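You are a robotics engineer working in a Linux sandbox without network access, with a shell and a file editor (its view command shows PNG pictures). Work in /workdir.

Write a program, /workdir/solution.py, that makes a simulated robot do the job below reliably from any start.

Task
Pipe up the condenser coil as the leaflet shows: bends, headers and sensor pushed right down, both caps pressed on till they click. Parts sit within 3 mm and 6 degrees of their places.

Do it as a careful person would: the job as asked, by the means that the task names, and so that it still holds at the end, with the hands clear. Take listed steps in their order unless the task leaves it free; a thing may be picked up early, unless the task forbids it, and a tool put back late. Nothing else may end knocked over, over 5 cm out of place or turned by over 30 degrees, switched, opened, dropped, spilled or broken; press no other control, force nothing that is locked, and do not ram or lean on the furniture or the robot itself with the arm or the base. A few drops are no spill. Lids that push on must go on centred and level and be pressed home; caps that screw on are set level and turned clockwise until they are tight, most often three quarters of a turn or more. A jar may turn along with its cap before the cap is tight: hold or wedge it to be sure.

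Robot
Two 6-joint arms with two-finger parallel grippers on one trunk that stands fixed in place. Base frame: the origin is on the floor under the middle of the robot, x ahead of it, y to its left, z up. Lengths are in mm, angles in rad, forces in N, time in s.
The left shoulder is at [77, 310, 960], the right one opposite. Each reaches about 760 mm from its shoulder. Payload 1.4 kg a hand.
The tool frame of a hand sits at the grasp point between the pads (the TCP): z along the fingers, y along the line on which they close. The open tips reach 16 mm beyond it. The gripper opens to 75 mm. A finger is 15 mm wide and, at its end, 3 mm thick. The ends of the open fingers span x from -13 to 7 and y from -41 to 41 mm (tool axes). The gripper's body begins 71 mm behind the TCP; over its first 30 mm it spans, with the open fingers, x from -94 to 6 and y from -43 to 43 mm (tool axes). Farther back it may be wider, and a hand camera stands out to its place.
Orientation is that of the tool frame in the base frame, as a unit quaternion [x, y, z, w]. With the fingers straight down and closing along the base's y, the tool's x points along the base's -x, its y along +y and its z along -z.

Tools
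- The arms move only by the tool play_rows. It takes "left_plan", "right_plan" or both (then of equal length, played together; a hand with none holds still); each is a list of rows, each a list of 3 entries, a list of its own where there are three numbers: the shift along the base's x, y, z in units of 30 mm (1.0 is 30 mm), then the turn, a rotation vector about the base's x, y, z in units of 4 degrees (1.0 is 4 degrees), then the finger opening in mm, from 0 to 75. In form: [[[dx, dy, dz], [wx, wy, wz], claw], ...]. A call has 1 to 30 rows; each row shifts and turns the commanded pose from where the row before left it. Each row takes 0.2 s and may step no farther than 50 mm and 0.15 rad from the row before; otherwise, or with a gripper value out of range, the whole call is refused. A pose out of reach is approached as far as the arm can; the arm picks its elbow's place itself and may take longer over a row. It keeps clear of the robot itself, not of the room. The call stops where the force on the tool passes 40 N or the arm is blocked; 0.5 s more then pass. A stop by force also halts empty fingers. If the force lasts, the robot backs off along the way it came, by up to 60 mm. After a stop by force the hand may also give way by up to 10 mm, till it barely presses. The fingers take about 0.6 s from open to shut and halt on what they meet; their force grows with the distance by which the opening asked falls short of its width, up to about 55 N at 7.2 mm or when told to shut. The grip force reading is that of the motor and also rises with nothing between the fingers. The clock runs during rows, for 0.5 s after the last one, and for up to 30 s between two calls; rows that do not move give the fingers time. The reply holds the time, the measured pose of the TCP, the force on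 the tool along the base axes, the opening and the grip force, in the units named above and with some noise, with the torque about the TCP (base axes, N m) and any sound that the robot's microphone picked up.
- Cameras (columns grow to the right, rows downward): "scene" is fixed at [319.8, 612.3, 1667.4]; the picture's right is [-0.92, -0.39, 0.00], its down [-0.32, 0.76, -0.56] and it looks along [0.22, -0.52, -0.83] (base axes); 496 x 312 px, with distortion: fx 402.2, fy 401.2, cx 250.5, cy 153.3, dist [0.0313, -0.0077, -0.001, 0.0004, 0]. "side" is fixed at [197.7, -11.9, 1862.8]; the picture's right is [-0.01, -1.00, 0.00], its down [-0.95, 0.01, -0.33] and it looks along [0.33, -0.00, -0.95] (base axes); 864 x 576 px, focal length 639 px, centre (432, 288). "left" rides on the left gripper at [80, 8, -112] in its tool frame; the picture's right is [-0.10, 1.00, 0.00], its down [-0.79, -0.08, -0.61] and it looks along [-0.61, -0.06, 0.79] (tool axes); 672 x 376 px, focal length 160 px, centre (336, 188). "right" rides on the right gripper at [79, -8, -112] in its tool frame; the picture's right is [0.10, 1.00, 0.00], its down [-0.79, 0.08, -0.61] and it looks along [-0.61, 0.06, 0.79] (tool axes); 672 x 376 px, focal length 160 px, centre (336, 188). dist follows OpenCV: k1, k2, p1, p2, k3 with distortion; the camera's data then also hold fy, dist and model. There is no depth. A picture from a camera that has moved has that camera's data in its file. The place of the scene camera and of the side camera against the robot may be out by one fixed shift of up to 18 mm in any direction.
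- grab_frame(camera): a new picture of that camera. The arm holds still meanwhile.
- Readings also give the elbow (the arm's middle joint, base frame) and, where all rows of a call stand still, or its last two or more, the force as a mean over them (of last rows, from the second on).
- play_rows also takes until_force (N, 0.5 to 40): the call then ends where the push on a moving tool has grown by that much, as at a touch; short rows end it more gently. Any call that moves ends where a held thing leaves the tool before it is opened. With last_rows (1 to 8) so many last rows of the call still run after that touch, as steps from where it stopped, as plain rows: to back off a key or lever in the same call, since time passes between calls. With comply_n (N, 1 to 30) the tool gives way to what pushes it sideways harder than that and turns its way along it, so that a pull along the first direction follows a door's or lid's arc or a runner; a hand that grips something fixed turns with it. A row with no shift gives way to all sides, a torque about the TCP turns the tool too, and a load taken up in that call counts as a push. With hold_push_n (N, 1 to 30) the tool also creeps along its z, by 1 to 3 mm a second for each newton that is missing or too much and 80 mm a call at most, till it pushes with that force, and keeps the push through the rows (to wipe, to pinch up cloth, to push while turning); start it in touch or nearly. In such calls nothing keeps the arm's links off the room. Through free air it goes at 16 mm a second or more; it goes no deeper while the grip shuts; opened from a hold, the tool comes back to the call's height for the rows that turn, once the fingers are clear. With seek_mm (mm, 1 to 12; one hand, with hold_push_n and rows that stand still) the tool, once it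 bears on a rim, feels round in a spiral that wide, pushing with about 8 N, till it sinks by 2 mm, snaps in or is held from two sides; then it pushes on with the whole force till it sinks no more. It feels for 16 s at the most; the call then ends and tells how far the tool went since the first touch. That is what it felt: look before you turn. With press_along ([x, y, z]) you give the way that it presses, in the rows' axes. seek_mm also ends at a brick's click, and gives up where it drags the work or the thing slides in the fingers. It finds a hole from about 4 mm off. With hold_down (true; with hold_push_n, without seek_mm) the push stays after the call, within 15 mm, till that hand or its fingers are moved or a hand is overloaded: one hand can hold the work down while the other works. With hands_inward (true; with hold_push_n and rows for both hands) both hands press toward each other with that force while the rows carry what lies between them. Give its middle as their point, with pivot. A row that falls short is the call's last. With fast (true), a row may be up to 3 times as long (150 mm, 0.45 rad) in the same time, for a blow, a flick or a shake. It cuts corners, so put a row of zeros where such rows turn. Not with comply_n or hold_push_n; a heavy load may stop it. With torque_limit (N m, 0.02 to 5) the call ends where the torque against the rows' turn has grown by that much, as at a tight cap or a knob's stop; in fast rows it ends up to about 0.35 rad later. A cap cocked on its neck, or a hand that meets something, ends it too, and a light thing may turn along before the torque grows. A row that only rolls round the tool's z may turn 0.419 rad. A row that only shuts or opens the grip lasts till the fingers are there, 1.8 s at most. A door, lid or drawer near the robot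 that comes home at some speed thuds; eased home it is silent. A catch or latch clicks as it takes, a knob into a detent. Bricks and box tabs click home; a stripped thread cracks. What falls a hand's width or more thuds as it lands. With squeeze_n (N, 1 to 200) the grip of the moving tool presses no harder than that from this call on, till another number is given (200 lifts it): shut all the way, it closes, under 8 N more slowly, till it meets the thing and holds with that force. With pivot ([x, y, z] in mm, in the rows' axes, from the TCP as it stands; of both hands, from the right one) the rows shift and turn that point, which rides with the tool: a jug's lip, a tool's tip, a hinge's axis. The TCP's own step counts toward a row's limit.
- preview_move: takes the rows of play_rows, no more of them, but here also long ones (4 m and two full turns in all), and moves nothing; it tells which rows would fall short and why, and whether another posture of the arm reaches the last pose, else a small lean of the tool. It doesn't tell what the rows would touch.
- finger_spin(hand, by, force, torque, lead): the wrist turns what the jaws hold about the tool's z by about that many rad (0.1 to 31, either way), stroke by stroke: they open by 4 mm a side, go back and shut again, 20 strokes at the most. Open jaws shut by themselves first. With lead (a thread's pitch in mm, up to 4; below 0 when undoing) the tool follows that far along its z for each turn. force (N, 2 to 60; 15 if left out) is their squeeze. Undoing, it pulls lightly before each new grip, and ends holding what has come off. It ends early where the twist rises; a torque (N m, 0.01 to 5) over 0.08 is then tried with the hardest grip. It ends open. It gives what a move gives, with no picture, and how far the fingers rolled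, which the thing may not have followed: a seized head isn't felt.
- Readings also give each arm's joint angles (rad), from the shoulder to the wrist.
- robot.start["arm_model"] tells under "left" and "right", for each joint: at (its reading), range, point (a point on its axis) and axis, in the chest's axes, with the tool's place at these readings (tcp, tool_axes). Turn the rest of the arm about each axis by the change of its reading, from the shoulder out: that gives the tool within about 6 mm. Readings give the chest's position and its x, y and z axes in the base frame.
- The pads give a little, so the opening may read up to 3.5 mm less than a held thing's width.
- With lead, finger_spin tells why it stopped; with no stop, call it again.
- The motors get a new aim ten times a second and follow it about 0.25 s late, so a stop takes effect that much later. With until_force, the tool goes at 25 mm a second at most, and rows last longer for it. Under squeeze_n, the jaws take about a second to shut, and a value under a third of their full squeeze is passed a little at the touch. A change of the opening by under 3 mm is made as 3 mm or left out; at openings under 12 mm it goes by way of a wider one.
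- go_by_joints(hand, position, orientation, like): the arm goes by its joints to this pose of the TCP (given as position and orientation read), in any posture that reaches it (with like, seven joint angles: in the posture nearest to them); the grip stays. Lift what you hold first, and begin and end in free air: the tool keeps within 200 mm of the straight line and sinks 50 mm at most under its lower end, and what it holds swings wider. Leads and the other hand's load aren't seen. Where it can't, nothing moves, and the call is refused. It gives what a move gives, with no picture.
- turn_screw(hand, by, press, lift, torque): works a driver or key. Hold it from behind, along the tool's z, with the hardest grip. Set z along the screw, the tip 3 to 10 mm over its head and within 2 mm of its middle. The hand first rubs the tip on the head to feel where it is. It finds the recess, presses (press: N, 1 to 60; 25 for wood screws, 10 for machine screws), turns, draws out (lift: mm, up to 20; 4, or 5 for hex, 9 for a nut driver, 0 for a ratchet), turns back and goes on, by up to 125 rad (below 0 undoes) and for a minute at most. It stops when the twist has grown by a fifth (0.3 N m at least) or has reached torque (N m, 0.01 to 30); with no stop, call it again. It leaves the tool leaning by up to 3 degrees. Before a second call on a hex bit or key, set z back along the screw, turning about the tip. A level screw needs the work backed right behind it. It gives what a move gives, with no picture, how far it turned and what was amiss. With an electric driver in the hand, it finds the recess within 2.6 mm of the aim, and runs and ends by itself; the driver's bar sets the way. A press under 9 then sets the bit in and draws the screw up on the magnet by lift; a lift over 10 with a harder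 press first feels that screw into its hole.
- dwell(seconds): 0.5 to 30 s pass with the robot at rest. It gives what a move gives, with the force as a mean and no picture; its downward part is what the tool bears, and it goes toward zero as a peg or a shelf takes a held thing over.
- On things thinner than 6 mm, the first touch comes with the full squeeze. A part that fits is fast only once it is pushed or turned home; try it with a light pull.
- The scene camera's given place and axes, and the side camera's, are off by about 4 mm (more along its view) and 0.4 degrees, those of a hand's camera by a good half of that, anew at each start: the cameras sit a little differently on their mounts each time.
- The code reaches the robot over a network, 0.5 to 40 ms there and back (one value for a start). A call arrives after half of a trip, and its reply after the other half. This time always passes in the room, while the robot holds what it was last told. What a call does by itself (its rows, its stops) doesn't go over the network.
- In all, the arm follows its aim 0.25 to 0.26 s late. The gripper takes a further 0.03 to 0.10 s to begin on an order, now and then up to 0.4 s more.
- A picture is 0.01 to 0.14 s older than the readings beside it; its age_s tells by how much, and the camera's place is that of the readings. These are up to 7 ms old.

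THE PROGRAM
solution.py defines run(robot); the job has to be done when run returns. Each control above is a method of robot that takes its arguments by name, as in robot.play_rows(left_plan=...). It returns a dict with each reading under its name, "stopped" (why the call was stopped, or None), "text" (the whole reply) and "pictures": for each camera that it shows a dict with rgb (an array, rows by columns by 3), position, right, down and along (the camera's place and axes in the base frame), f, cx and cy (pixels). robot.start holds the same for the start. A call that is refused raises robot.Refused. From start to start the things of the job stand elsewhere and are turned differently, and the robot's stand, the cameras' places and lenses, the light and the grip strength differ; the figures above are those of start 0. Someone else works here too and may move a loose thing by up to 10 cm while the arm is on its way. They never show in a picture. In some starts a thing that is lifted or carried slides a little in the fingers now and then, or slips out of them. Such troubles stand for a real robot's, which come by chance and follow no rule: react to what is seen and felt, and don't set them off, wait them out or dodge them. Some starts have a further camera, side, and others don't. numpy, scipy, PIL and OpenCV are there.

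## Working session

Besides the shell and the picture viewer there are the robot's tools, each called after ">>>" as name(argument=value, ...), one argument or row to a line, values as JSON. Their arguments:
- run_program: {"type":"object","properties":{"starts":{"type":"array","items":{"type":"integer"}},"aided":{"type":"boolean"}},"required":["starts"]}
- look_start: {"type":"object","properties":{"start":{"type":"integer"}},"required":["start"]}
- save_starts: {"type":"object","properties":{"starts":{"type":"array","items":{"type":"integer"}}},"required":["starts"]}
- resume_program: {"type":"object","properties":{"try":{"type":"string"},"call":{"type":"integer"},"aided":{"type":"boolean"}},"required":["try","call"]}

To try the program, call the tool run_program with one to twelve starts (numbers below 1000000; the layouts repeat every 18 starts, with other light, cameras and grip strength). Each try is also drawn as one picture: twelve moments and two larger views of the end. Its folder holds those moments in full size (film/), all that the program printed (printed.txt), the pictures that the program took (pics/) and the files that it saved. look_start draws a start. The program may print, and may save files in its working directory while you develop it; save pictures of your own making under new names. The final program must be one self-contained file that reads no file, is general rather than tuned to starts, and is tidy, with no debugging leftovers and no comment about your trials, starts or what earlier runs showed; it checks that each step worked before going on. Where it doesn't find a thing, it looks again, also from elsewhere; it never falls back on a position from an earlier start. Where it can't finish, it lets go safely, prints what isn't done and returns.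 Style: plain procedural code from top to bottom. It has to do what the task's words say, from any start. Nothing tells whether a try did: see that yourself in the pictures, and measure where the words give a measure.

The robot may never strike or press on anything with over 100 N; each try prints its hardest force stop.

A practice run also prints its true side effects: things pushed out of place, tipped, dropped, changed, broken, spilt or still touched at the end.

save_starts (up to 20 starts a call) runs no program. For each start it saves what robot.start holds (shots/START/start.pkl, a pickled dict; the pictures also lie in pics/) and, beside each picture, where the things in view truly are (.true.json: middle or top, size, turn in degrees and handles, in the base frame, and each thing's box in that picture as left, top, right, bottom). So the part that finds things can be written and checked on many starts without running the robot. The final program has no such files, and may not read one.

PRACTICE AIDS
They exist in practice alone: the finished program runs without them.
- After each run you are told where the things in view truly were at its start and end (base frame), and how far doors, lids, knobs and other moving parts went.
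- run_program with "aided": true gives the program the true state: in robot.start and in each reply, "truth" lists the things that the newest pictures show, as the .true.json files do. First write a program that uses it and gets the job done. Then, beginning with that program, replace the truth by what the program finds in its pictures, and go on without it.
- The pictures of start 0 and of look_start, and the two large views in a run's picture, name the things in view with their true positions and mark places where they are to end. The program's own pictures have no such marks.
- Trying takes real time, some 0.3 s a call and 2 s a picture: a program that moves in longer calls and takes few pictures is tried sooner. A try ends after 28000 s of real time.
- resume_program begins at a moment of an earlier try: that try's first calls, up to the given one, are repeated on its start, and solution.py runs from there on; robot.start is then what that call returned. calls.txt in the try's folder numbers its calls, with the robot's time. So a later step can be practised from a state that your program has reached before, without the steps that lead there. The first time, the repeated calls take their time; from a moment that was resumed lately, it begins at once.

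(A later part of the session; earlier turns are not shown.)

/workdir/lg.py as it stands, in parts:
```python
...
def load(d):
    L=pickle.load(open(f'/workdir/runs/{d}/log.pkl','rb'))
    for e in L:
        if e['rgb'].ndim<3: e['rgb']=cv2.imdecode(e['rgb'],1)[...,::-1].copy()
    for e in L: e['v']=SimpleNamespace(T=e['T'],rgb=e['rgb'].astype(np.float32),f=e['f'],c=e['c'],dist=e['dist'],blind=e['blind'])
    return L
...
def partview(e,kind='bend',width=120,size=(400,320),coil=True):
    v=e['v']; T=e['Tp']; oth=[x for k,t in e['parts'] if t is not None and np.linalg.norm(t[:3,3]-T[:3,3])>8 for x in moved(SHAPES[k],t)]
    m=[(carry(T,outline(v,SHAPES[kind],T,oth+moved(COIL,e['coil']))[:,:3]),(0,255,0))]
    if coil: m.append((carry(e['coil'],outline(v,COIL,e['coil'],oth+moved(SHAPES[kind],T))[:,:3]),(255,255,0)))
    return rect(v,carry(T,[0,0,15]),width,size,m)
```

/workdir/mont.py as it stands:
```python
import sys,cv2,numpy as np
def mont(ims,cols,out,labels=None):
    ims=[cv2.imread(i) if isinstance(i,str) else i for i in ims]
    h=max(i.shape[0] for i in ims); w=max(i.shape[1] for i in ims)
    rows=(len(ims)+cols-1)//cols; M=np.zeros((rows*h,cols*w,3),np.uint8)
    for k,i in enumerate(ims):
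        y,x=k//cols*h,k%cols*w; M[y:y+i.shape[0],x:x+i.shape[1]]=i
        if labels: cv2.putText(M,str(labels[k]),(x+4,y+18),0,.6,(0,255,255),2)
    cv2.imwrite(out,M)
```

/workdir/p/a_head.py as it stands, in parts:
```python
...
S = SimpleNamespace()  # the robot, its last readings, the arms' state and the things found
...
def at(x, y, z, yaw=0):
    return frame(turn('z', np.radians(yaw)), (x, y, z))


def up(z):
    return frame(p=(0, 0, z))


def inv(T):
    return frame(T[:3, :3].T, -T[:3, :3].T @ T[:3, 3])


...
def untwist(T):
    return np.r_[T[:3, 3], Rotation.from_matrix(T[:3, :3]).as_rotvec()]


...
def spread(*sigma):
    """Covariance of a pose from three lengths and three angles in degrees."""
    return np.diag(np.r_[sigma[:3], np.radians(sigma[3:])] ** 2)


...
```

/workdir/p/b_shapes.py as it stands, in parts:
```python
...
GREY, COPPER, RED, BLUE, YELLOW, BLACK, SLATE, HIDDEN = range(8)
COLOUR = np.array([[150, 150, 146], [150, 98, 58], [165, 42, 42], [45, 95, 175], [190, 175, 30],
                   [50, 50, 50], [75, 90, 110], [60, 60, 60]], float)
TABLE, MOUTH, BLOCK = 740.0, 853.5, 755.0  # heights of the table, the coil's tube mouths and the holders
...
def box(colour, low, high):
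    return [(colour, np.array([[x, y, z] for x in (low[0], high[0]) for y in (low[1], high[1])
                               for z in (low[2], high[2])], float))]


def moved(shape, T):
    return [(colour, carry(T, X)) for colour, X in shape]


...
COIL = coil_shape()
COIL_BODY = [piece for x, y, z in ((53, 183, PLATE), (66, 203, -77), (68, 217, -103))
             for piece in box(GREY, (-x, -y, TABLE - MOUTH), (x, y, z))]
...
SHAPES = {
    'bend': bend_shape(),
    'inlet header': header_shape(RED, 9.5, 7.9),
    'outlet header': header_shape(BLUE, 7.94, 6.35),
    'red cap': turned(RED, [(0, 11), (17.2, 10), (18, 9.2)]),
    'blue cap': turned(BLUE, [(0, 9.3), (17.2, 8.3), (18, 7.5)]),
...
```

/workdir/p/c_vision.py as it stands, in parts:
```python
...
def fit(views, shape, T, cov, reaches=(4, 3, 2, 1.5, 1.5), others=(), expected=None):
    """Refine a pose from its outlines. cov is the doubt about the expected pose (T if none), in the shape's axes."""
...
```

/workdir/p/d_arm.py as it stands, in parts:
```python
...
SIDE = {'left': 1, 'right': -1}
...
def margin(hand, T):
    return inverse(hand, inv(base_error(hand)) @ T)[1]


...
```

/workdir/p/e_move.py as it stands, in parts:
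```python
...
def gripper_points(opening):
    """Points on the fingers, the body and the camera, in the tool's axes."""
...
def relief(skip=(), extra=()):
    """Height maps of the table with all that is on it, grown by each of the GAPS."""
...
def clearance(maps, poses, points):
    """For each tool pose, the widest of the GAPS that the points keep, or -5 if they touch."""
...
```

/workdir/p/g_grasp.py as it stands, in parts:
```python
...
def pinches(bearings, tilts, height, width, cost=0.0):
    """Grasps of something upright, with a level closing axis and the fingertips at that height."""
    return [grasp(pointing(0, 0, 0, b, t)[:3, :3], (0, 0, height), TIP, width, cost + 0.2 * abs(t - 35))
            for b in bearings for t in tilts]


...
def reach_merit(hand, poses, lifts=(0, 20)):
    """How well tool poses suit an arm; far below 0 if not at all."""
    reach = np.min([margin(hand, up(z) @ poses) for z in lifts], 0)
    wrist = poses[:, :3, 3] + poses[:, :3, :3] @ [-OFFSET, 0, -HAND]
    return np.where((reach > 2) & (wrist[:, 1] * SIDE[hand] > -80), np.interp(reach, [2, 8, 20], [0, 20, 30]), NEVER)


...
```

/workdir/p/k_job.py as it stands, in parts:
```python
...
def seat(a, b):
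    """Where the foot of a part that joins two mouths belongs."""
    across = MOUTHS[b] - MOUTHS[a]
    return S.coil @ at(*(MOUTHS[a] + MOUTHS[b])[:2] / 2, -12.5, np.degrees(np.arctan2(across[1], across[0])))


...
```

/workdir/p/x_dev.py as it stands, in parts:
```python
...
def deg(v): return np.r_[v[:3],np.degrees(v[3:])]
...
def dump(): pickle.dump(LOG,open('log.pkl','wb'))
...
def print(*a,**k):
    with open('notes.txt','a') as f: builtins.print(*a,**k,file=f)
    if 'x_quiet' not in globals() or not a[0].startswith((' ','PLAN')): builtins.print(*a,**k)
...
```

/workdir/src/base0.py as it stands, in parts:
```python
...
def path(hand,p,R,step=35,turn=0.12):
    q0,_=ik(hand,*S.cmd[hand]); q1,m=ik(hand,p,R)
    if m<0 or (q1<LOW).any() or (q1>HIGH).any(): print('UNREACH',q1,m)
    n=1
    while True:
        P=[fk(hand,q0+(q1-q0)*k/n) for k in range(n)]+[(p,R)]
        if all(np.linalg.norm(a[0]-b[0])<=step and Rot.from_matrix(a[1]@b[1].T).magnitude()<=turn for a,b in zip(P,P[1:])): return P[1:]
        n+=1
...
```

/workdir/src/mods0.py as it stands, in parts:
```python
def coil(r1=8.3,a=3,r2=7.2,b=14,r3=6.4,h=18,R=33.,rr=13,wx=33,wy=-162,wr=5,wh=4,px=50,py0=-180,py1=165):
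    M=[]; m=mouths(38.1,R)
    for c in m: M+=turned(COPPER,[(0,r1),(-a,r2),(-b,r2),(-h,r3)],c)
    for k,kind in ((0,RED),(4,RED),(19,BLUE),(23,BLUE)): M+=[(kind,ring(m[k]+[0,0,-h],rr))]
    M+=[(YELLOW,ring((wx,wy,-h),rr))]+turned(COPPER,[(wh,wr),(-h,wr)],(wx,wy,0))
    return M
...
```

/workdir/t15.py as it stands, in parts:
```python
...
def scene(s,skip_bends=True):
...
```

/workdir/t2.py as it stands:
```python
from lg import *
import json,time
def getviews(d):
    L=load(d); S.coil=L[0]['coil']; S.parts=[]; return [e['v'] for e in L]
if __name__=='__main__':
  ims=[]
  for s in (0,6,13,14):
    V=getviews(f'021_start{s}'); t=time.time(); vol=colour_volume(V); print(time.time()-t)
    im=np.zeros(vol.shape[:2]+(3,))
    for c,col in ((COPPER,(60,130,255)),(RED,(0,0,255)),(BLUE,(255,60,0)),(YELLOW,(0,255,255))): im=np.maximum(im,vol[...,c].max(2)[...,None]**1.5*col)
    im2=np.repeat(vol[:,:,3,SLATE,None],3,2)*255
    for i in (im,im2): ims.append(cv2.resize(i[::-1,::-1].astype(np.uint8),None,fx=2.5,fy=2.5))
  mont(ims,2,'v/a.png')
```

```bash
cd /workdir; python3 - <<'E'
import json
t=json.load(open('shots/0/pics/000_side.true.json'))
t=t if isinstance(t,list) else t['things'] if 'things' in t else t
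for a in t: print(a)
E
grep -n "truth" p/x[1-7].py p/x_lib.py | head; cat t10.py | head -30
```

```text
{'name': 'copper coil bend', 'centre': [491.0, 237.0, 761.0], 'size': [51.0, 13.0, 43.0], 'yaw': -173.0, 'tilt': 0, 'foot_top_z': [740.0, 783.0], 'box': [278, 324, 290, 354]}
{'name': 'copper coil bend', 'centre': [496.0, 159.0, 766.0], 'size': [51.0, 13.0, 43.0], 'yaw': -7.0, 'tilt': 0, 'foot_top_z': [745.0, 788.0], 'box': [321, 320, 334, 349]}
{'name': 'copper coil bend', 'centre': [491.0, 118.0, 766.0], 'size': [51.0, 13.0, 43.0], 'yaw': -7.0, 'tilt': 0, 'foot_top_z': [745.0, 788.0], 'box': [345, 322, 357, 352]}
{'name': 'copper coil bend', 'centre': [486.0, 76.0, 766.0], 'size': [51.0, 13.0, 43.0], 'yaw': -7.0, 'tilt': 0, 'foot_top_z': [745.0, 788.0], 'box': [368, 325, 380, 355]}
{'name': 'copper coil bend', 'centre': [481.0, 34.0, 766.0], 'size': [51.0, 13.0, 43.0], 'yaw': -7.0, 'tilt': 0, 'foot_top_z': [745.0, 788.0], 'box': [392, 328, 403, 357]}
{'name': 'copper coil bend', 'centre': [475.0, -7.0, 766.0], 'size': [51.0, 13.0, 43.0], 'yaw': -7.0, 'tilt': 0, 'foot_top_z': [745.0, 788.0], 'box': [416, 330, 426, 360]}
{'name': 'copper coil bend', 'centre': [470.0, -49.0, 766.0], 'size': [51.0, 13.0, 43.0], 'yaw': -7.0, 'tilt': 0, 'foot_top_z': [745.0, 788.0], 'box': [440, 333, 449, 363]}
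{'name': 'copper coil bend', 'centre': [465.0, -91.0, 766.0], 'size': [51.0, 13.0, 43.0], 'yaw': -7.0, 'tilt': 0, 'foot_top_z': [745.0, 788.0], 'box': [463, 336, 473, 366]}
{'name': 'copper coil bend', 'centre': [460.0, -132.0, 766.0], 'size': [51.0, 13.0, 43.0], 'yaw': -7.0, 'tilt': 0, 'foot_top_z': [745.0, 788.0], 'box': [486, 338, 497, 368]}
{'name': 'copper coil bend', 'centre': [455.0, -174.0, 766.0], 'size': [51.0, 13.0, 43.0], 'yaw': -7.0, 'tilt': 0, 'foot_top_z': [745.0, 788.0], 'box': [510, 341, 521, 371]}
{'name': 'inlet header', 'centre': [676.0, 309.0, 793.0], 'size': [180.0, 19.0, 96.0], 'yaw': 4.0, 'tilt': 0, 'foot_top_z': [745.0, 841.0], 'box': [236, 186, 258, 285]}
{'name': 'outlet header', 'centre': [655.0, -204.0, 793.0], 'size': [180.0, 16.0, 96.0], 'yaw': 0.0, 'tilt': 0, 'foot_top_z': [745.0, 841.0], 'box': [520, 195, 537, 294]}
{'name': 'yellow coil sensor', 'centre': [515.0, -306.0, 767.0], 'size': [16.0, 16.0, 54.0], 'yaw': -168.0, 'tilt': 0, 'foot_top_z': [740.0, 794.0], 'box': [583, 314, 595, 327]}
{'name': 'red header cap', 'centre': [538.0, 388.0, 749.0], 'size': [22.0, 22.0, 18.0], 'yaw': -148.0, 'tilt': 0, 'foot_top_z': [740.0, 758.0], 'box': [196, 307, 212, 322]}
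{'name': 'blue header cap', 'centre': [776.0, -257.0, 749.0], 'size': [18.0, 18.0, 18.0], 'yaw': -102.0, 'tilt': 0, 'foot_top_z': [740.0, 758.0], 'box': [543, 189, 554, 201]}
p/x1.py:42:    for t in robot.start['truth']:
p/x1.py:53:    r=S.robot.grab_frame(camera='side'); S.truth=r['truth']; t=truth('coil bend', near - S.off)[0]; print(tag, 'TRUTH', t['centre'], t['yaw'], t['tilt'], t['foot_top_z'])
p/x4.py:3:    S.truth=S.robot.grab_frame(camera='scene')['truth']
p/x4.py:4:    if not truth(KEY[kind]): S.truth=S.robot.grab_frame(camera='side')['truth']
p/x4.py:5:    if not truth(KEY[kind]): return
p/x4.py:6:    t=truth(KEY[kind], near - S.off)[0]; print('  ',tag, 'TRUTH', t['centre'], t['yaw'], t['tilt'], t['foot_top_z'])
p/x4.py:7:def sounds(): return [l for l in S.reading['text'].split('\n') if not l.startswith(('left','right','chest','time','truth'))]
p/x6.py:3:    S.truth=S.robot.grab_frame(camera='scene')['truth']
p/x6.py:4:    if not truth(KEY[kind]): S.truth=S.robot.grab_frame(camera='side')['truth']
p/x6.py:5:    if not truth(KEY[kind]): return
from t2 import *
def gettruth(s):
    out={}
    for f in glob.glob(f'/workdir/shots/{s%18}/pics/*.true.json'):
        for t in json.load(open(f))['things']: out[(t['name'],tuple(t['centre']))]=t
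    return list(out.values())
KEY={'bend':'coil bend','inlet header':'inlet','outlet header':'outlet','red cap':'red','blue cap':'blue','sensor':'yellow'}
if __name__=='__main__':
  for s in (0,3,6,9,12,13,14,17):
    V=getviews(f'021_start{s}'); vol=colour_volume(V); tr=gettruth(s)
    print('== start',s,S.coil[:3,3])
    for kind,shape in SHAPES.items():
        t=time.time()
        yaws=range(0,180,10) if kind=='bend' else range(0,180,3) if 'header' in kind else [0]
        M=matches(vol,shape,up(743 if kind=='bend' or 'header' in kind else 740),yaws,13 if kind=='bend' else 3)
        T=[a for a in tr if KEY[kind] in a['name']]
        o=[]
        for m,P in M:
            d=[P[:2,3]-a['centre'][:2] for a in T]; d=min(d,key=np.linalg.norm) if d else np.array([999,999])
            o.append('%.2f%s'%(m,'' if np.linalg.norm(d)<30 else '[%d,%d]'%tuple(P[:2,3])))
        print('  ',kind,len(T),'%.1fs'%(time.time()-t),*o)
```

View /workdir/runs/025_start111/film.png

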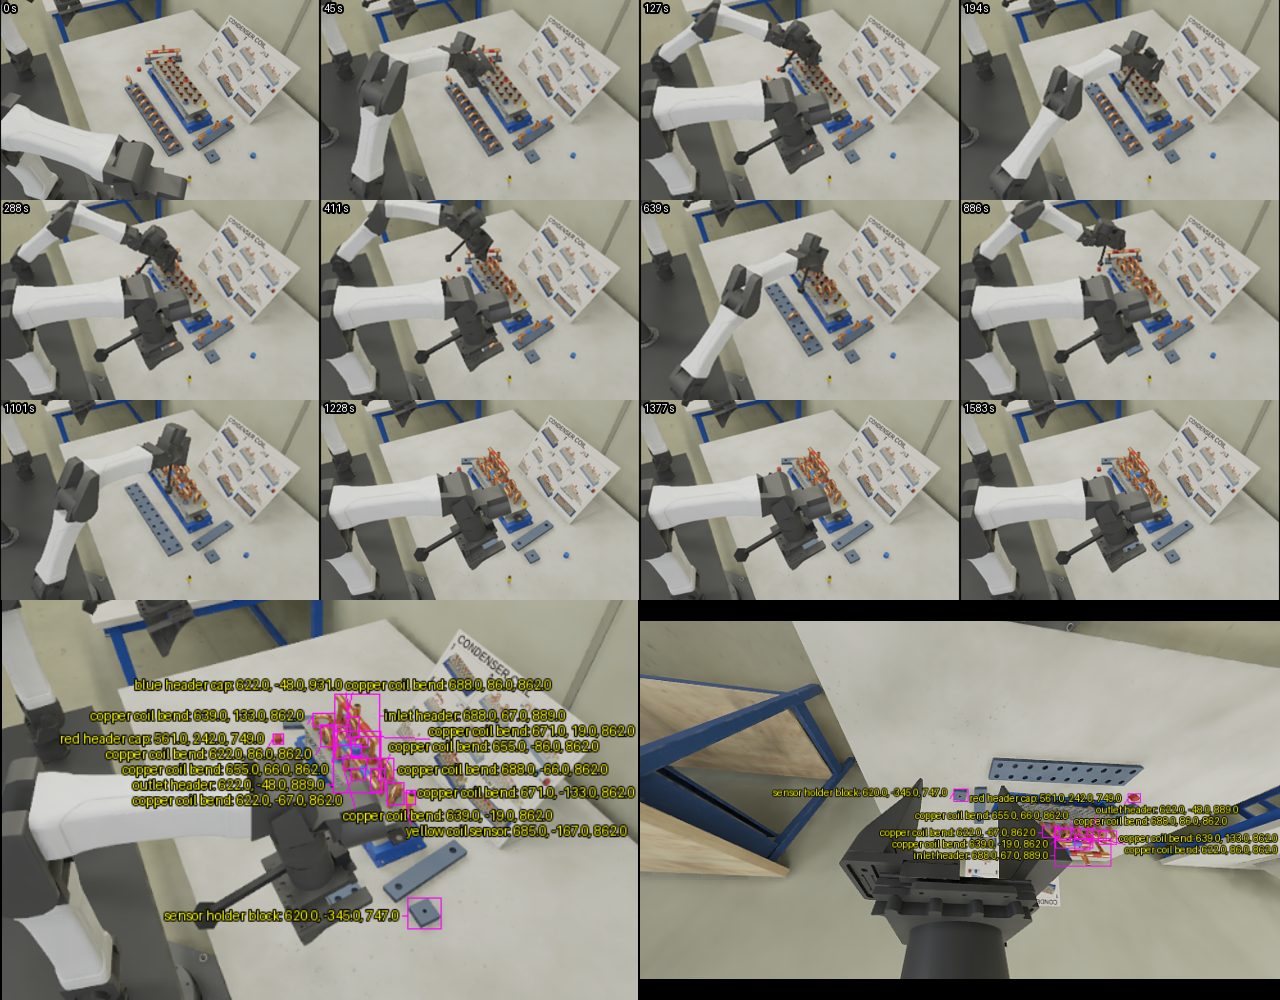

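```bash
cd /workdir; cat > t25.py <<'E'
from t15 import *
def full(s):
    jobs=scene(s,False)
    B=[p.T[:2,3] for p in S.parts if p.kind=='bend' and p.T[2,3]>743]
    (x,y),(a,b),yaw=cv2.minAreaRect(np.array(B,np.float32)); 
    if a<b: a,yaw=b,yaw+90
    S.fixtures+=moved(box(SLATE,(-a/2-21,-34,TABLE),(a/2+21,34,BLOCK)),at(x,y,0,yaw))
    return jobs
def upto(jobs,n):
    for j in jobs[:n]:
        p=[p for p in S.parts if p.kind==j.kind and not p.done][0]; p.T=j.seat; p.done=True
if __name__=='__main__':
    jobs=full(3); upto(jobs,12)
    cap=[p for p in S.parts if p.kind=='red cap'][0]; print(cap.T[:3,3],S.coil[:3,3])
    maps=relief(); im=np.clip((maps[0]-735)*1.5,0,255).astype(np.uint8); cv2.imwrite('v/a.png',cv2.resize(im[130:380,300:620][::-1,::-1],None,fx=3,fy=3,interpolation=0))
    for hand in SIDE:
      for h in (5,8,11):
        print(hand,h)
        for t in range(0,70,6):
            G=pinches(range(-180,180,10),[t],h,22); P=cap.T[:3,3]; poses=at(*P)@np.array([g.T for g in G])
            c=clearance(maps,poses,gripper_points(38)); r=reach_merit(hand,poses)
            print('%2d'%t,''.join(' ' if b<0 else '.' if a<0 else str(int(min(a,9))) for a,b in zip(c,r)))
E
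python3 t25.py
```

```text
[561. 242. 740.] [664.  -14.  853.5]
left 5
 0       4444..            444444      
 6       44440.22..24444444444442      
12       44442444424444444444444       
18       44444444444444444444442       
24        444444444444444444444.       
30         44444444444444444444        
36         44444444444444444444        
42          444444444444444444         
48          444444444444442222         
54          00000000000000....         
60          .................          
66           ................          
left 8
 0       6666..            666666      
 6       66660.24..44646466666662      
12       66666666666464444666666       
18       66666666664464444666664       
24        666666666646464666666.       
30         66666666646464466666        
36         6666666644644446666         
42          666666644644446666         
48          666666644644444444         
54          44444444444444....         
60          .................          
66           ................          
left 11
 0       6666..            666666      
 6       666600260064646466666664      
12       66666666666464444666666       
18       66666666664464444666664       
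24        6666666666464646666660       
30         66666666646464466666        
36         6666666644644446666         
42          666666644644446666         
48          666666644644446666         
54          66666664464444....         
60          .................          
66           ................          
right 5
 0                                     
 6                                     
12                                     
18                                     
24                                     
30                                     
36                                     
42                                     
48                                     
54                                     
60                                     
66                                     
right 8
 0                                     
 6                                     
12                                     
18                                     
24                                     
30                                     
36                                     
42                                     
48                                     
54                                     
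60                                     
66                                     
right 11
 0                                     
 6                                     
12                                     
18                                     
24                                     
30                                     
36                                     
42                                     
48                                     
54                                     
60                                     
66                                     
```

View /workdir/v/a.png

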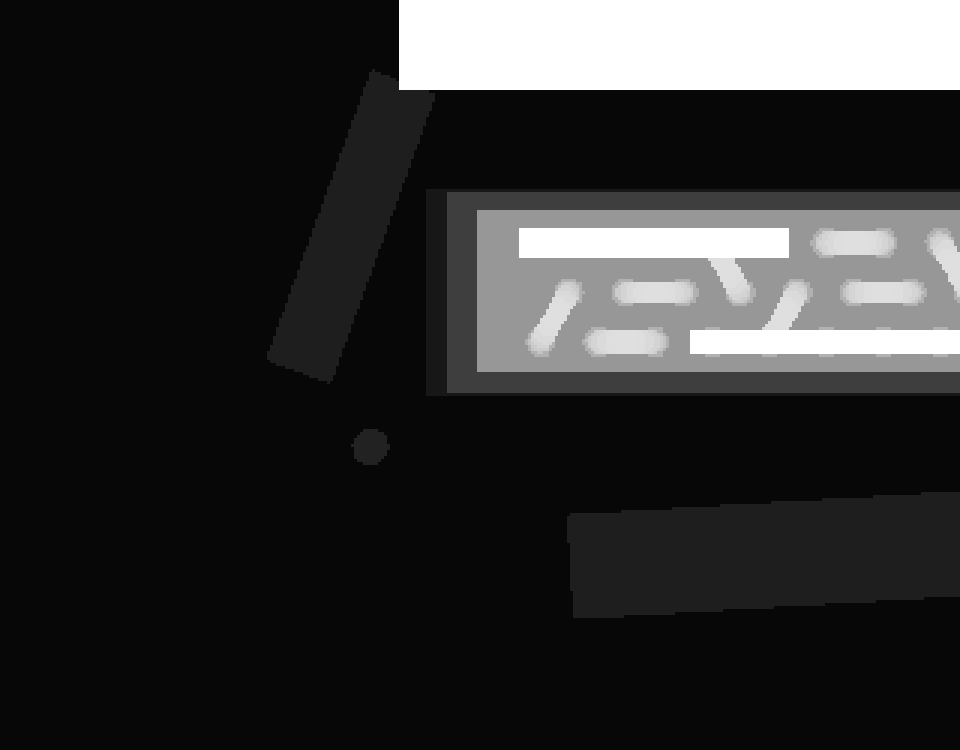

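```bash
cd /workdir; cat > t26.py <<'E'
from t25 import *
for s in range(18):
    jobs=full(s); upto(jobs,12); out=[]
    for k in (12,13,14):
        P=jobs[k].seat[:3,3]; o=jobs[k].kind[:3]+' %d,%d '%tuple(P[:2])
        for hand in SIDE:
            ms=[]
            for t in (40,46,52,58,66):
                G=pinches(range(-90,90,5),[t],5 if k<14 else 30,22); poses=at(*P)@np.array([g.T for g in G])
                ms.append(np.minimum(margin(hand,poses),margin(hand,up(20)@poses)).max())
            if max(ms)>0: o+=hand[0]+str(np.round(ms).astype(int))
        out.append(o)
    print(s,*out,sep=' | ')
E
python3 t26.py; grep -A3 "rror\|reach" runs/025_start104/notes.txt | head -20
```

```text
0 | red 685,121 l[-28  -1  25  50  75] | blu 619,7 l[-11  16  42  67  77]r[-17  10  36  61  77] | sen 682,-111 l[-100  -74  -49  -27    0]r[-7 19 44 67 69]
1 | red 619,67 l[12 39 66 82 73]r[-46 -19   7  32  62] | blu 553,-46 l[15 42 68 83 74]r[52 65 76 83 69] | sen 616,-165 l[-80 -54 -29  -6  21]r[62 75 81 74 62]
2 | red 700,73 l[-55 -28  -2  22  53] | blu 634,-40 l[-45 -18   8  33  64]r[-10  17  43  68  77] | sen 697,-159 r[-9 17 42 65 69]
3 | red 697,52 l[-59 -32  -7  18  48]r[-101  -74  -49  -24    5] | blu 631,-61 l[-52 -26   0  25  55]r[ 0 27 53 79 75] | sen 694,-180 r[-3 24 49 68 69]
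4 | red 676,163 l[-11  16  42  67  77] | blu 610,49 l[13 40 67 82 74]r[-30  -3  23  48  75] | sen 673,-69 l[-71 -45 -20   3  30]r[-12  14  39  63  68]
5 | red 679,82 l[-34  -7  19  44  74]r[-101  -74  -48  -24    6] | blu 613,-31 l[-24   3  29  54  76]r[ 4 31 57 80 75] | sen 676,-150 r[ 8 34 60 71 69]
6 | red 697,67 l[-54 -28  -2  23  54] | blu 631,-46 l[-45 -18   8  33  63]r[-5 22 48 73 76] | sen 694,-165 r[-5 21 46 68 69]
7 | red 664,124 l[-9 18 44 69 77] | blu 598,10 l[ 7 34 61 81 74]r[-2 25 51 77 76] | sen 661,-108 l[-81 -55 -31  -8  19]r[11 37 63 71 67]
8 | red 688,115 l[-33  -6  20  45  74] | blu 622,1 l[-16  11  37  62  78]r[-17  10  36  61  77] | sen 685,-117 r[-8 18 43 66 69]
9 | red 688,163 l[-22   5  31  56  77] | blu 622,49 l[ 3 30 57 80 75]r[-39 -12  14  38  69] | sen 685,-69 l[-81 -55 -30  -7  20]r[-23   4  28  52  66]
10 | red 688,49 l[-53 -26   0  25  55]r[-92 -66 -40 -15  14] | blu 622,-64 l[-47 -20   6  31  61]r[ 9 36 62 81 74] | sen 685,-183 r[ 6 33 58 70 69]
11 | red 688,145 l[-25   2  28  53  76] | blu 622,31 l[-4 23 50 75 76]r[-31  -4  22  47  75] | sen 685,-87 l[-90 -64 -39 -16  10]r[-17   9  34  58  67]
12 | red 634,112 l[14 41 67 82 73]r[-81 -55 -29  -4  26] | blu 568,-1 l[26 53 72 85 72]r[27 54 72 85 72] | sen 631,-120 l[-64 -38 -14   9  36]r[42 68 76 77 64]
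13 | red 670,16 l[-49 -22   4  28  59]r[-63 -36 -10  14  44] | blu 604,-97 l[-50 -24   2  27  57]r[35 61 74 86 71] | sen 667,-216 r[28 55 73 75 66]
14 | red 685,166 l[-18   8  35  60  77] | blu 619,52 l[ 7 34 60 81 74]r[-38 -12  14  39  70] | sen 682,-66 l[-77 -51 -26  -3  24]r[-21   5  30  53  66]
15 | red 670,163 l[-6 21 48 73 76] | blu 604,49 l[18 45 71 83 73]r[-25   2  28  53  76] | sen 667,-69 l[-66 -40 -15   8  35]r[-6 20 45 67 69]
16 | red 640,55 l[-10  17  44  69  77]r[-57 -30  -4  21  51] | blu 574,-58 l[-7 20 46 71 77]r[46 63 75 85 70] | sen 637,-177 r[50 72 78 76 63]
17 | red 640,97 l[ 4 31 58 80 75]r[-78 -51 -25  -1  29] | blu 574,-16 l[14 41 67 82 74]r[29 56 73 85 72] | sen 637,-135 l[-78 -52 -27  -4  23]r[41 67 76 77 65]
red cap: the part is out of reach 1052.3 []
    survey [] red 0.85 0.90 0 blu 0.86 0.90 0 sen 0.82 0.70 0
red cap: the part is out of reach 1131.7 []
    survey [] red 0.85 0.91 0 blu 0.86 0.86 0 sen 0.82 0.64 0
red cap: the part is out of reach 1206.8 []
    survey [] red 0.85 0.90 0 blu 0.85 0.86 0 sen 0.82 0.60 0
red cap: the part is out of reach 1282.8 []
    survey [] red 0.85 0.93 0 blu 0.85 0.88 0 sen 0.83 0.61 0
PLAN 1360s  blue cap right 124 [ 737. -273.  740.] tilt 52 cant 0 18 margin [30. 28.] gap [4. 8.]
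    found 1.0 114 [ 1.05  0.25 -0.16  0.01  0.    0.01]
```

```bash
cd /workdir; awk '/PLAN.*inlet header/{f=1} f' runs/025_start104/notes.txt | cut -c1-150 | head -42; cat > t27.py <<'E'
from t25 import *
jobs=full(14); upto(jobs,12)
cap=[p for p in S.parts if p.kind=='red cap'][0]; print(cap.T[:3,3],S.coil[:3,3])
cap.T=at(771,431,740)
maps=relief()
for hand in ['left']:
  for h in (5,8,11):
    print(hand,h)
    for t in range(40,66,2):
        G=pinches(range(-90,90,5),[t],h,22); P=cap.T[:3,3]; poses=at(*P)@np.array([g.T for g in G])
        c=clearance(maps,poses,gripper_points(38)); r=reach_merit(hand,poses)
        print('%2d'%t,''.join(' ' if b<0 else '.' if a<0 else str(int(min(a,9))) for a,b in zip(c,r)),np.minimum(margin(hand,poses),margin(hand,up(20)@poses)).max().round())
E
python3 t27.py
```

```text
PLAN 805s  inlet header left 164 [670. 349. 745.] tilt 76 cant 0 15.8 margin [20. 37.] gap [ 4. 12.]
    found 0.52 485 [ 1.3   0.23  0.01  0.02 -0.17 -0.11]
    settle [ 1.54 -0.84  3.94]
    found 0.5 463 [ 0.33 -0.82 -0.5  -0.15 -0.04  0.23] [28.31 -1.    6.07]
    settle [ 0.4  -0.51 -0.22]
    found 0.53 417 [-0.08 -0.3   0.22 -0.04 -0.05  0.05] [-0.46 -0.4  -0.7 ]
    grip 14.8 15.8
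    stroke [789.51 423.43] [-32.85   3.1   -0.  ] 49.6
    held True [-0.38 -0.15 -0.27] 0.77 698 [-0.01 -0.31 -0.03 -0.14 -0.17  0.4 ] 15.0
    follow 1.0 75 [790.79 422.37 740.31] [ 1.28 -1.05  0.41]
    settle [ -8.59  -0.67 -15.71]
    settle [ -4.09  -1.05 -12.05]
    settle [-0.07 -0.97 -0.86]
    follow 0.89 109 [789.49 421.68 740.27] [-1.3  -0.69 -0.04]
    settle [-0.47 -0.01 -1.22]
    down [ 1.16 -1.08  5.44]
    pulled [-1.27 -1.01 -1.31]
    follow 0.87 118 [765.29 422.2  740.08] [-0.3  -1.74 -0.19]
    stroke [765.29 422.2 ] [-32.87   2.97  -0.  ] 39.83
    held True [ 0.64 -0.23 -0.16] 0.77 695 [-0.03 -0.32 -0.19  0.4  -0.05 -0.73] 14.8
    follow 0.0 0 [765.29 422.2  740.08] [0. 0. 0.]
    held False [0. 0. 0.] 0.69 626 [ 0.19 -0.7  -0.2  -0.59 -0.15 -0.97] 14.8
    aim [-1.52  0.34]
    settle [2.04 4.66 5.7 ]
    settle [ 0.38  2.07 -0.15]
    held True [ 0.8  -0.38  0.12] 0.7 630 [-0.01 -0.9  -0.28 -0.81 -0.02 -0.96] 14.8
    hover [0.58 1.38 7.65] [-0.12 -0.54]
    settle [-0.22  0.23  1.28]
    held True [0.06 0.26 0.22] 0.7 624 [-0.07 -0.57 -0.19 -0.09 -0.04 -0.86] 14.8
    hover [-0.86  1.03  1.57] [ 0.75 -0.29]
    sunk [ 0.7   0.41 10.73] [-0.77  0.12]
    sunk [ 0.96 -0.33  3.72] [-0.86  0.28]
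    seen inlet header False 0.82 807 [0.7  0.2  0.65] [-0.9  -0.26]
PLAN 916s  outlet header right 170 [ 669. -178.  744.] tilt 60 cant 0 12.7 margin [40. 41.] gap [ 6. 12.]
    found 0.66 323 [2.33 0.64 0.32 0.15 0.27 0.07]
    settle [0.77 0.45 2.97]
    found 0.72 485 [-2.38  1.02  0.07  0.39  0.23  0.39] [23.46  0.08 15.31]
    settle [ 0.8  -1.13  0.85]
    found 0.73 554 [-0.21  0.9   0.35  0.07 -0.14  0.05] [0.86 0.17 0.19]
    grip 11.7 12.7
    stroke [ 774.65 -275.97] [-32.98  -1.11  -0.  ] -158.07
    held False [0. 0. 0.] 0.82 621 [-0.62  0.01 -0.41 -0.33 -0.23  0.23] 11.7
[797. 432. 740.] [652.  100.  853.5]
left 5
40                                      -59.0
42                                      -51.0
44                                      -43.0
46                                      -35.0
48                                      -28.0
50                                      -21.0
52                                      -14.0
54                                      -8.0
56                                      -2.0
58                    ...               4.0
60                  .......             10.0
62                 .........            15.0
64                 .........            19.0
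left 8
40                                      -59.0
42                                      -51.0
44                                      -43.0
46                                      -35.0
48                                      -28.0
50                                      -21.0
52                                      -14.0
54                                      -8.0
56                                      -1.0
58                    ...               4.0
60                  .......             10.0
62                 .........            15.0
64                 ..........           20.0
left 11
40                                      -59.0
42                                      -51.0
44                                      -43.0
46                                      -35.0
48                                      -28.0
50                                      -21.0
52                                      -14.0
54                                      -7.0
56                                      -1.0
58                    ....              5.0
60                  .......             10.0
62                 .........            15.0
64                 ..........           20.0
```

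```bash
cd /workdir; cat > t28.py <<'E'
from lg import *
out=[];names=[]
for d in ('024_start6','025_start104','025_start111','025_start113'):
    L=load(d)
    for i,e in enumerate(L):
        if e['tag']=='slid' and e['time']<1400:
            h=[x for x in L[:i] if x['tag']=='held'][-1]
            dv=deg(untwist(inv(h['Tp'])@e['Tp']))
            if np.linalg.norm(dv[:3])>3 or np.linalg.norm(dv[3:])>6:
                print(d,round(e['time']),e['kind'],dv)
                out+=[partview(h,h['kind'],90,(320,300),False),partview(e,e['kind'],90,(320,300),False)]; names+=['%s %.0f'%(d[4:],e['time']),'slid']
pickle.dump((out,names),open('v/tmp.pkl','wb'))
mont(out[:24],6,'v/a.png',names[:24])
E
python3 t28.py
```

```text
024_start6 548 bend [ 4.26 -0.19 -2.95 -0.03 -0.71  0.4 ]
024_start6 1262 sensor [ 14.     2.8    1.4    2.65 -13.53  -0.06]
025_start104 265 bend [ 0.25  0.54 -1.07 -7.47 -0.1  -0.3 ]
025_start104 273 bend [-0.18 -3.88  0.33 -8.22  0.15  0.24]
025_start104 414 bend [-0.43 -1.22 -3.11  1.01 -0.39  0.88]
025_start104 423 bend [ 0.27 -4.05  1.28  0.18  0.31 -0.12]
025_start104 506 bend [-0.31 -1.53 -5.92  0.25  0.04 -0.02]
025_start104 520 bend [-0.17  0.87  6.7   0.44 -0.86  0.26]
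025_start104 520 bend [-0.42  2.33  6.74  4.77 -0.68  0.24]
025_start113 459 bend [-0.27 -3.54  0.38 -9.9  -0.7  -0.5 ]
025_start113 467 bend [ -0.3   -4.01   0.41 -11.17  -0.35  -0.75]
025_start113 481 bend [ -0.31  -3.95   0.48 -11.95  -0.57  -0.56]
025_start113 643 bend [ -0.04  -3.68   0.21 -14.66  -1.32  -0.47]
025_start113 660 bend [-0.14  6.09 -4.32 16.87 -0.41  0.16]
025_start113 669 bend [ 1.    1.17  3.77 -0.05  0.07  0.13]
025_start113 669 bend [ 0.98 -4.41  4.07 -9.78  0.15  0.16]
```

View /workdir/v/a.png

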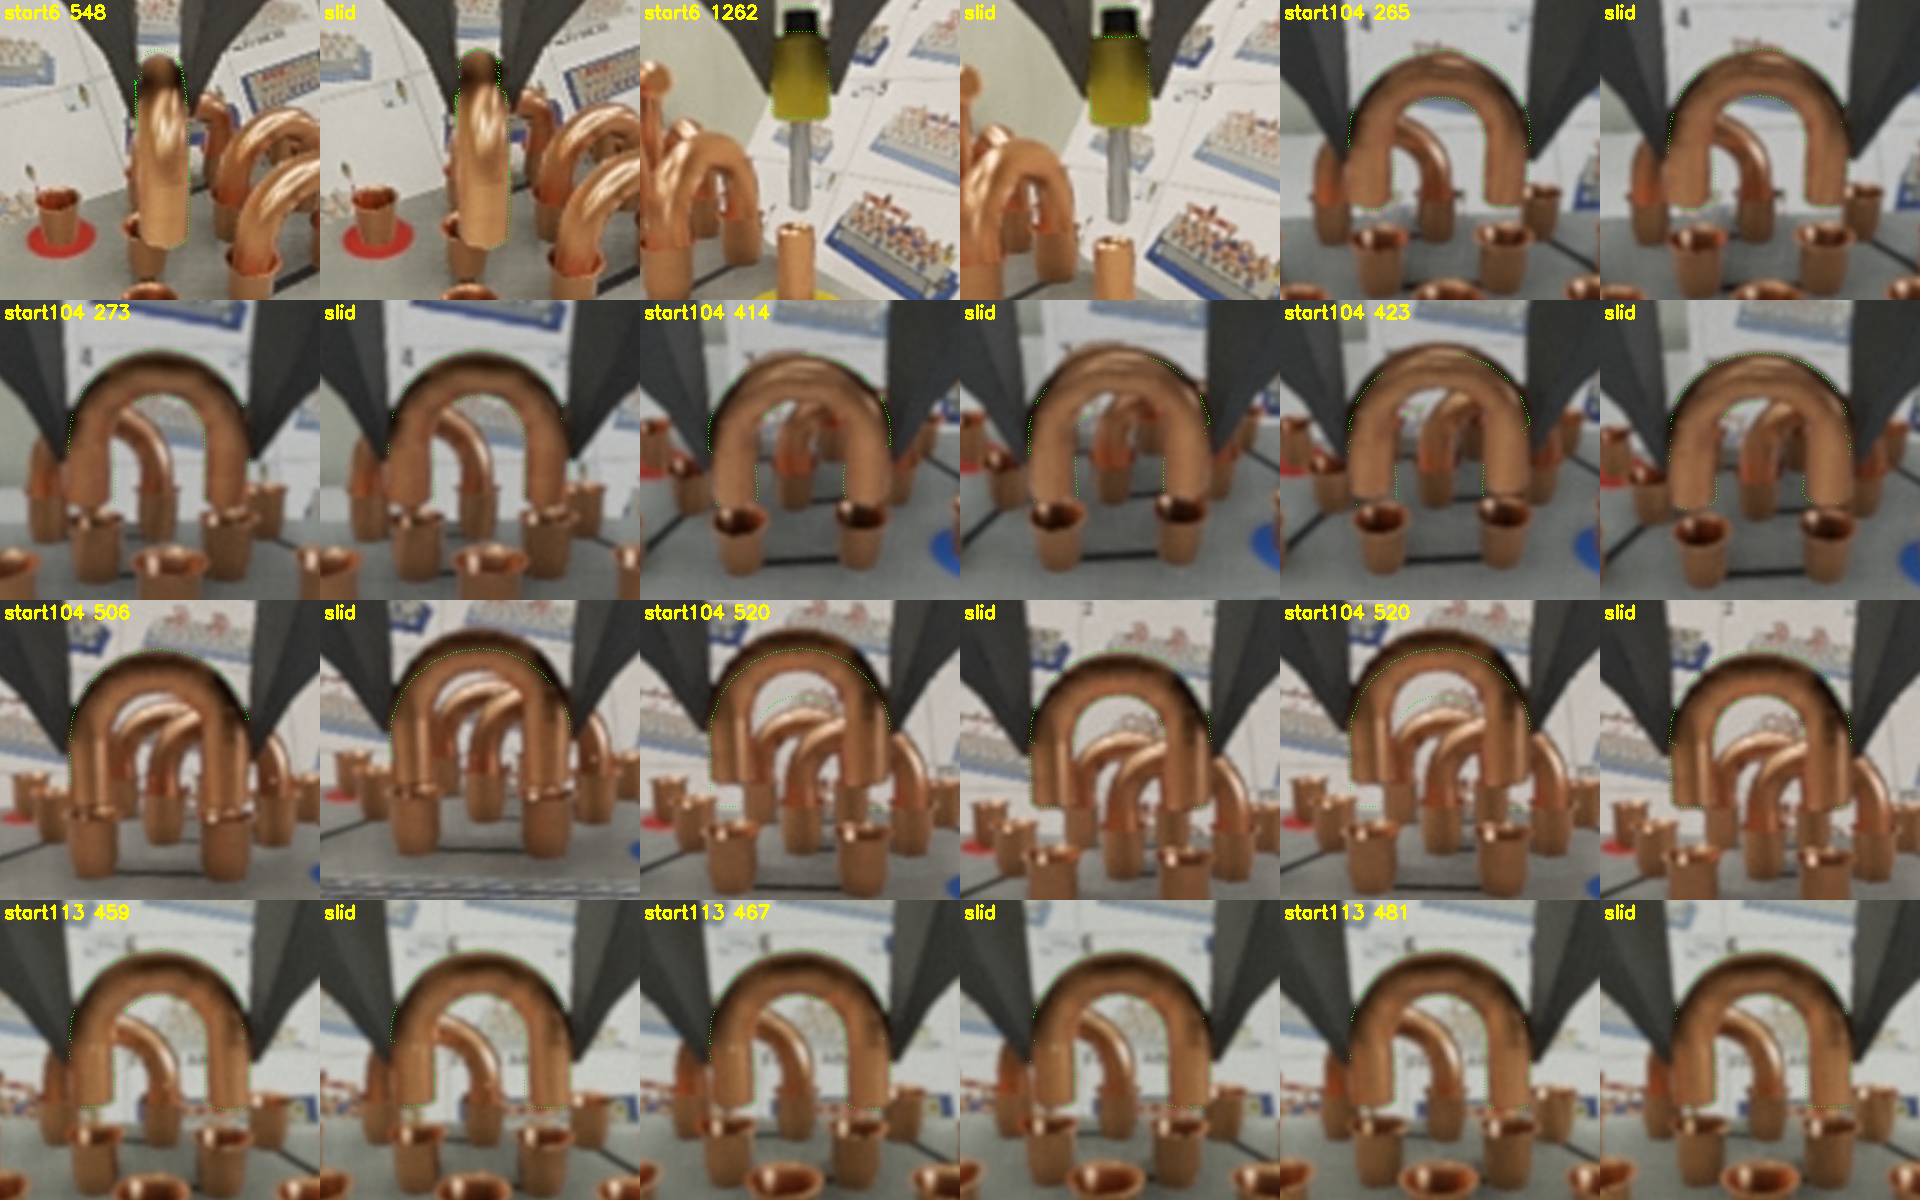

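```bash
cd /workdir; cat > t29.py <<'E'
from lg import *
import os
def groups():
    if os.path.exists('v/groups.pkl'): return pickle.load(open('v/groups.pkl','rb'))
    G=[]
    for d,tmax in (('024_start0',1100),('024_start6',1200),('025_start101',2000),('025_start104',2000),('025_start111',2000),('025_start113',1400)):
        L=load(d); g=[]
        for e in L:
            if e['time']>tmax: break
            if e['tag']=='pre' and g: G.append(g); g=[]
            if e['tag']=='held':
                e=dict(e); e['run']=d; e.pop('v'); g.append(e)
        if g: G.append(g)
    G=[g[:4] for g in G if len(g)>=3]
    pickle.dump(G,open('v/groups.pkl','wb')); return G
def mk(e): return SimpleNamespace(T=e['T'],rgb=e['rgb'].astype(np.float32),f=e['f'],c=e['c'],dist=e['dist'],blind=e['blind'])
def oth(e): return [x for k,t in e['parts'] if t is not None and t[2,3]>800 for x in moved(SHAPES[k],t)]+moved(COIL+COIL_BODY,e['coil'])
GAM=0
def contrast(o):
    step = COLOUR[o[:, 7].astype(int)] - COLOUR[o[:, 8].astype(int)]
    hue = step - step.mean(1, keepdims=True)
    size = np.linalg.norm(hue, axis=1, keepdims=True)
    return np.where(size > 35, hue / np.maximum(size, 1)-GAM*(o[:,8:]==GREY), np.sign(step.mean(1, keepdims=True)) / 4)
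if __name__=='__main__':
    G=groups(); print(len(G))
    for GAM in (0,0.06,0.12,0.2):
        res={}; t=time.time()
        for g in G:
            grip=inv(g[0]['T'])@g[0]['Tp']; kind=g[0]['kind']; D=[];sc=[]
            for e in g:
                v=mk(e); f=fit([v],SHAPES[kind],v.T@grip,spread(3,3,3,8,8,8),others=oth(e)); D.append(deg(untwist(inv(v.T@grip)@f.T))); sc.append(f.score)
            res.setdefault(kind.split()[-1],[]).append((np.std(D,0),np.mean(sc),np.min(sc)))
        for k,r in res.items(): print(GAM,k,len(r),'sd',np.mean([a[0] for a in r],0),'score %.2f min %.2f'%(np.mean([a[1] for a in r]),np.percentile([a[2] for a in r],10)))
        print(time.time()-t)
E
python3 t29.py
```

```text
80
0 bend 60 sd [0.24 0.28 0.17 0.8  0.74 0.78] score 0.72 min 0.57
0 header 11 sd [0.39 0.58 0.25 0.59 0.27 0.46] score 0.71 min 0.63
0 cap 6 sd [0.27 0.1  0.17 0.76 1.17 0.12] score 0.76 min 0.59
0 sensor 3 sd [0.24 0.21 0.12 0.26 0.38 0.11] score 0.78 min 0.69
25.737810850143433
0.06 bend 60 sd [0.24 0.28 0.17 0.8  0.74 0.78] score 0.72 min 0.57
0.06 header 11 sd [0.39 0.58 0.25 0.59 0.27 0.46] score 0.71 min 0.63
0.06 cap 6 sd [0.27 0.1  0.17 0.76 1.17 0.12] score 0.76 min 0.59
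0.06 sensor 3 sd [0.24 0.21 0.12 0.26 0.38 0.11] score 0.78 min 0.69
26.19125485420227
0.12 bend 60 sd [0.24 0.28 0.17 0.8  0.74 0.78] score 0.72 min 0.57
0.12 header 11 sd [0.39 0.58 0.25 0.59 0.27 0.46] score 0.71 min 0.63
0.12 cap 6 sd [0.27 0.1  0.17 0.76 1.17 0.12] score 0.76 min 0.59
0.12 sensor 3 sd [0.24 0.21 0.12 0.26 0.38 0.11] score 0.78 min 0.69
25.90539240837097
0.2 bend 60 sd [0.24 0.28 0.17 0.8  0.74 0.78] score 0.72 min 0.57
0.2 header 11 sd [0.39 0.58 0.25 0.59 0.27 0.46] score 0.71 min 0.63
0.2 cap 6 sd [0.27 0.1  0.17 0.76 1.17 0.12] score 0.76 min 0.59
0.2 sensor 3 sd [0.24 0.21 0.12 0.26 0.38 0.11] score 0.78 min 0.69
26.642751693725586
```

```bash
cd /workdir; sed -i "s/^if __name__=='__main__':/import lg\nif __name__=='__main__':\n    lg.contrast=contrast/" t29.py; python3 t29.py
```

```text
80
0 bend 60 sd [0.24 0.28 0.17 0.8  0.74 0.78] score 0.72 min 0.57
0 header 11 sd [0.39 0.58 0.25 0.59 0.27 0.46] score 0.71 min 0.63
0 cap 6 sd [0.27 0.1  0.17 0.76 1.17 0.12] score 0.76 min 0.59
0 sensor 3 sd [0.24 0.21 0.12 0.26 0.38 0.11] score 0.78 min 0.69
28.072696924209595
0.06 bend 60 sd [0.22 0.24 0.12 0.69 0.55 0.62] score 0.81 min 0.67
0.06 header 11 sd [0.36 0.57 0.24 0.54 0.25 0.49] score 0.74 min 0.67
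0.06 cap 6 sd [0.17 0.12 0.05 0.34 0.5  0.14] score 0.82 min 0.64
0.06 sensor 3 sd [0.21 0.13 0.09 0.23 0.37 0.09] score 0.79 min 0.66
26.28857183456421
0.12 bend 60 sd [0.22 0.25 0.13 0.68 0.58 0.63] score 0.80 min 0.66
0.12 header 11 sd [0.36 0.55 0.24 0.55 0.25 0.48] score 0.73 min 0.68
0.12 cap 6 sd [0.14 0.09 0.12 0.25 0.9  0.21] score 0.84 min 0.74
0.12 sensor 3 sd [0.21 0.12 0.09 0.2  0.5  0.09] score 0.78 min 0.65
27.776950120925903
0.2 bend 60 sd [0.22 0.26 0.13 0.75 0.62 0.64] score 0.79 min 0.63
0.2 header 11 sd [0.34 0.56 0.24 0.58 0.24 0.5 ] score 0.71 min 0.64
0.2 cap 6 sd [0.13 0.11 0.06 0.33 0.39 0.24] score 0.82 min 0.63
0.2 sensor 3 sd [0.24 0.14 0.07 0.31 0.43 0.1 ] score 0.76 min 0.66
27.64582347869873
```

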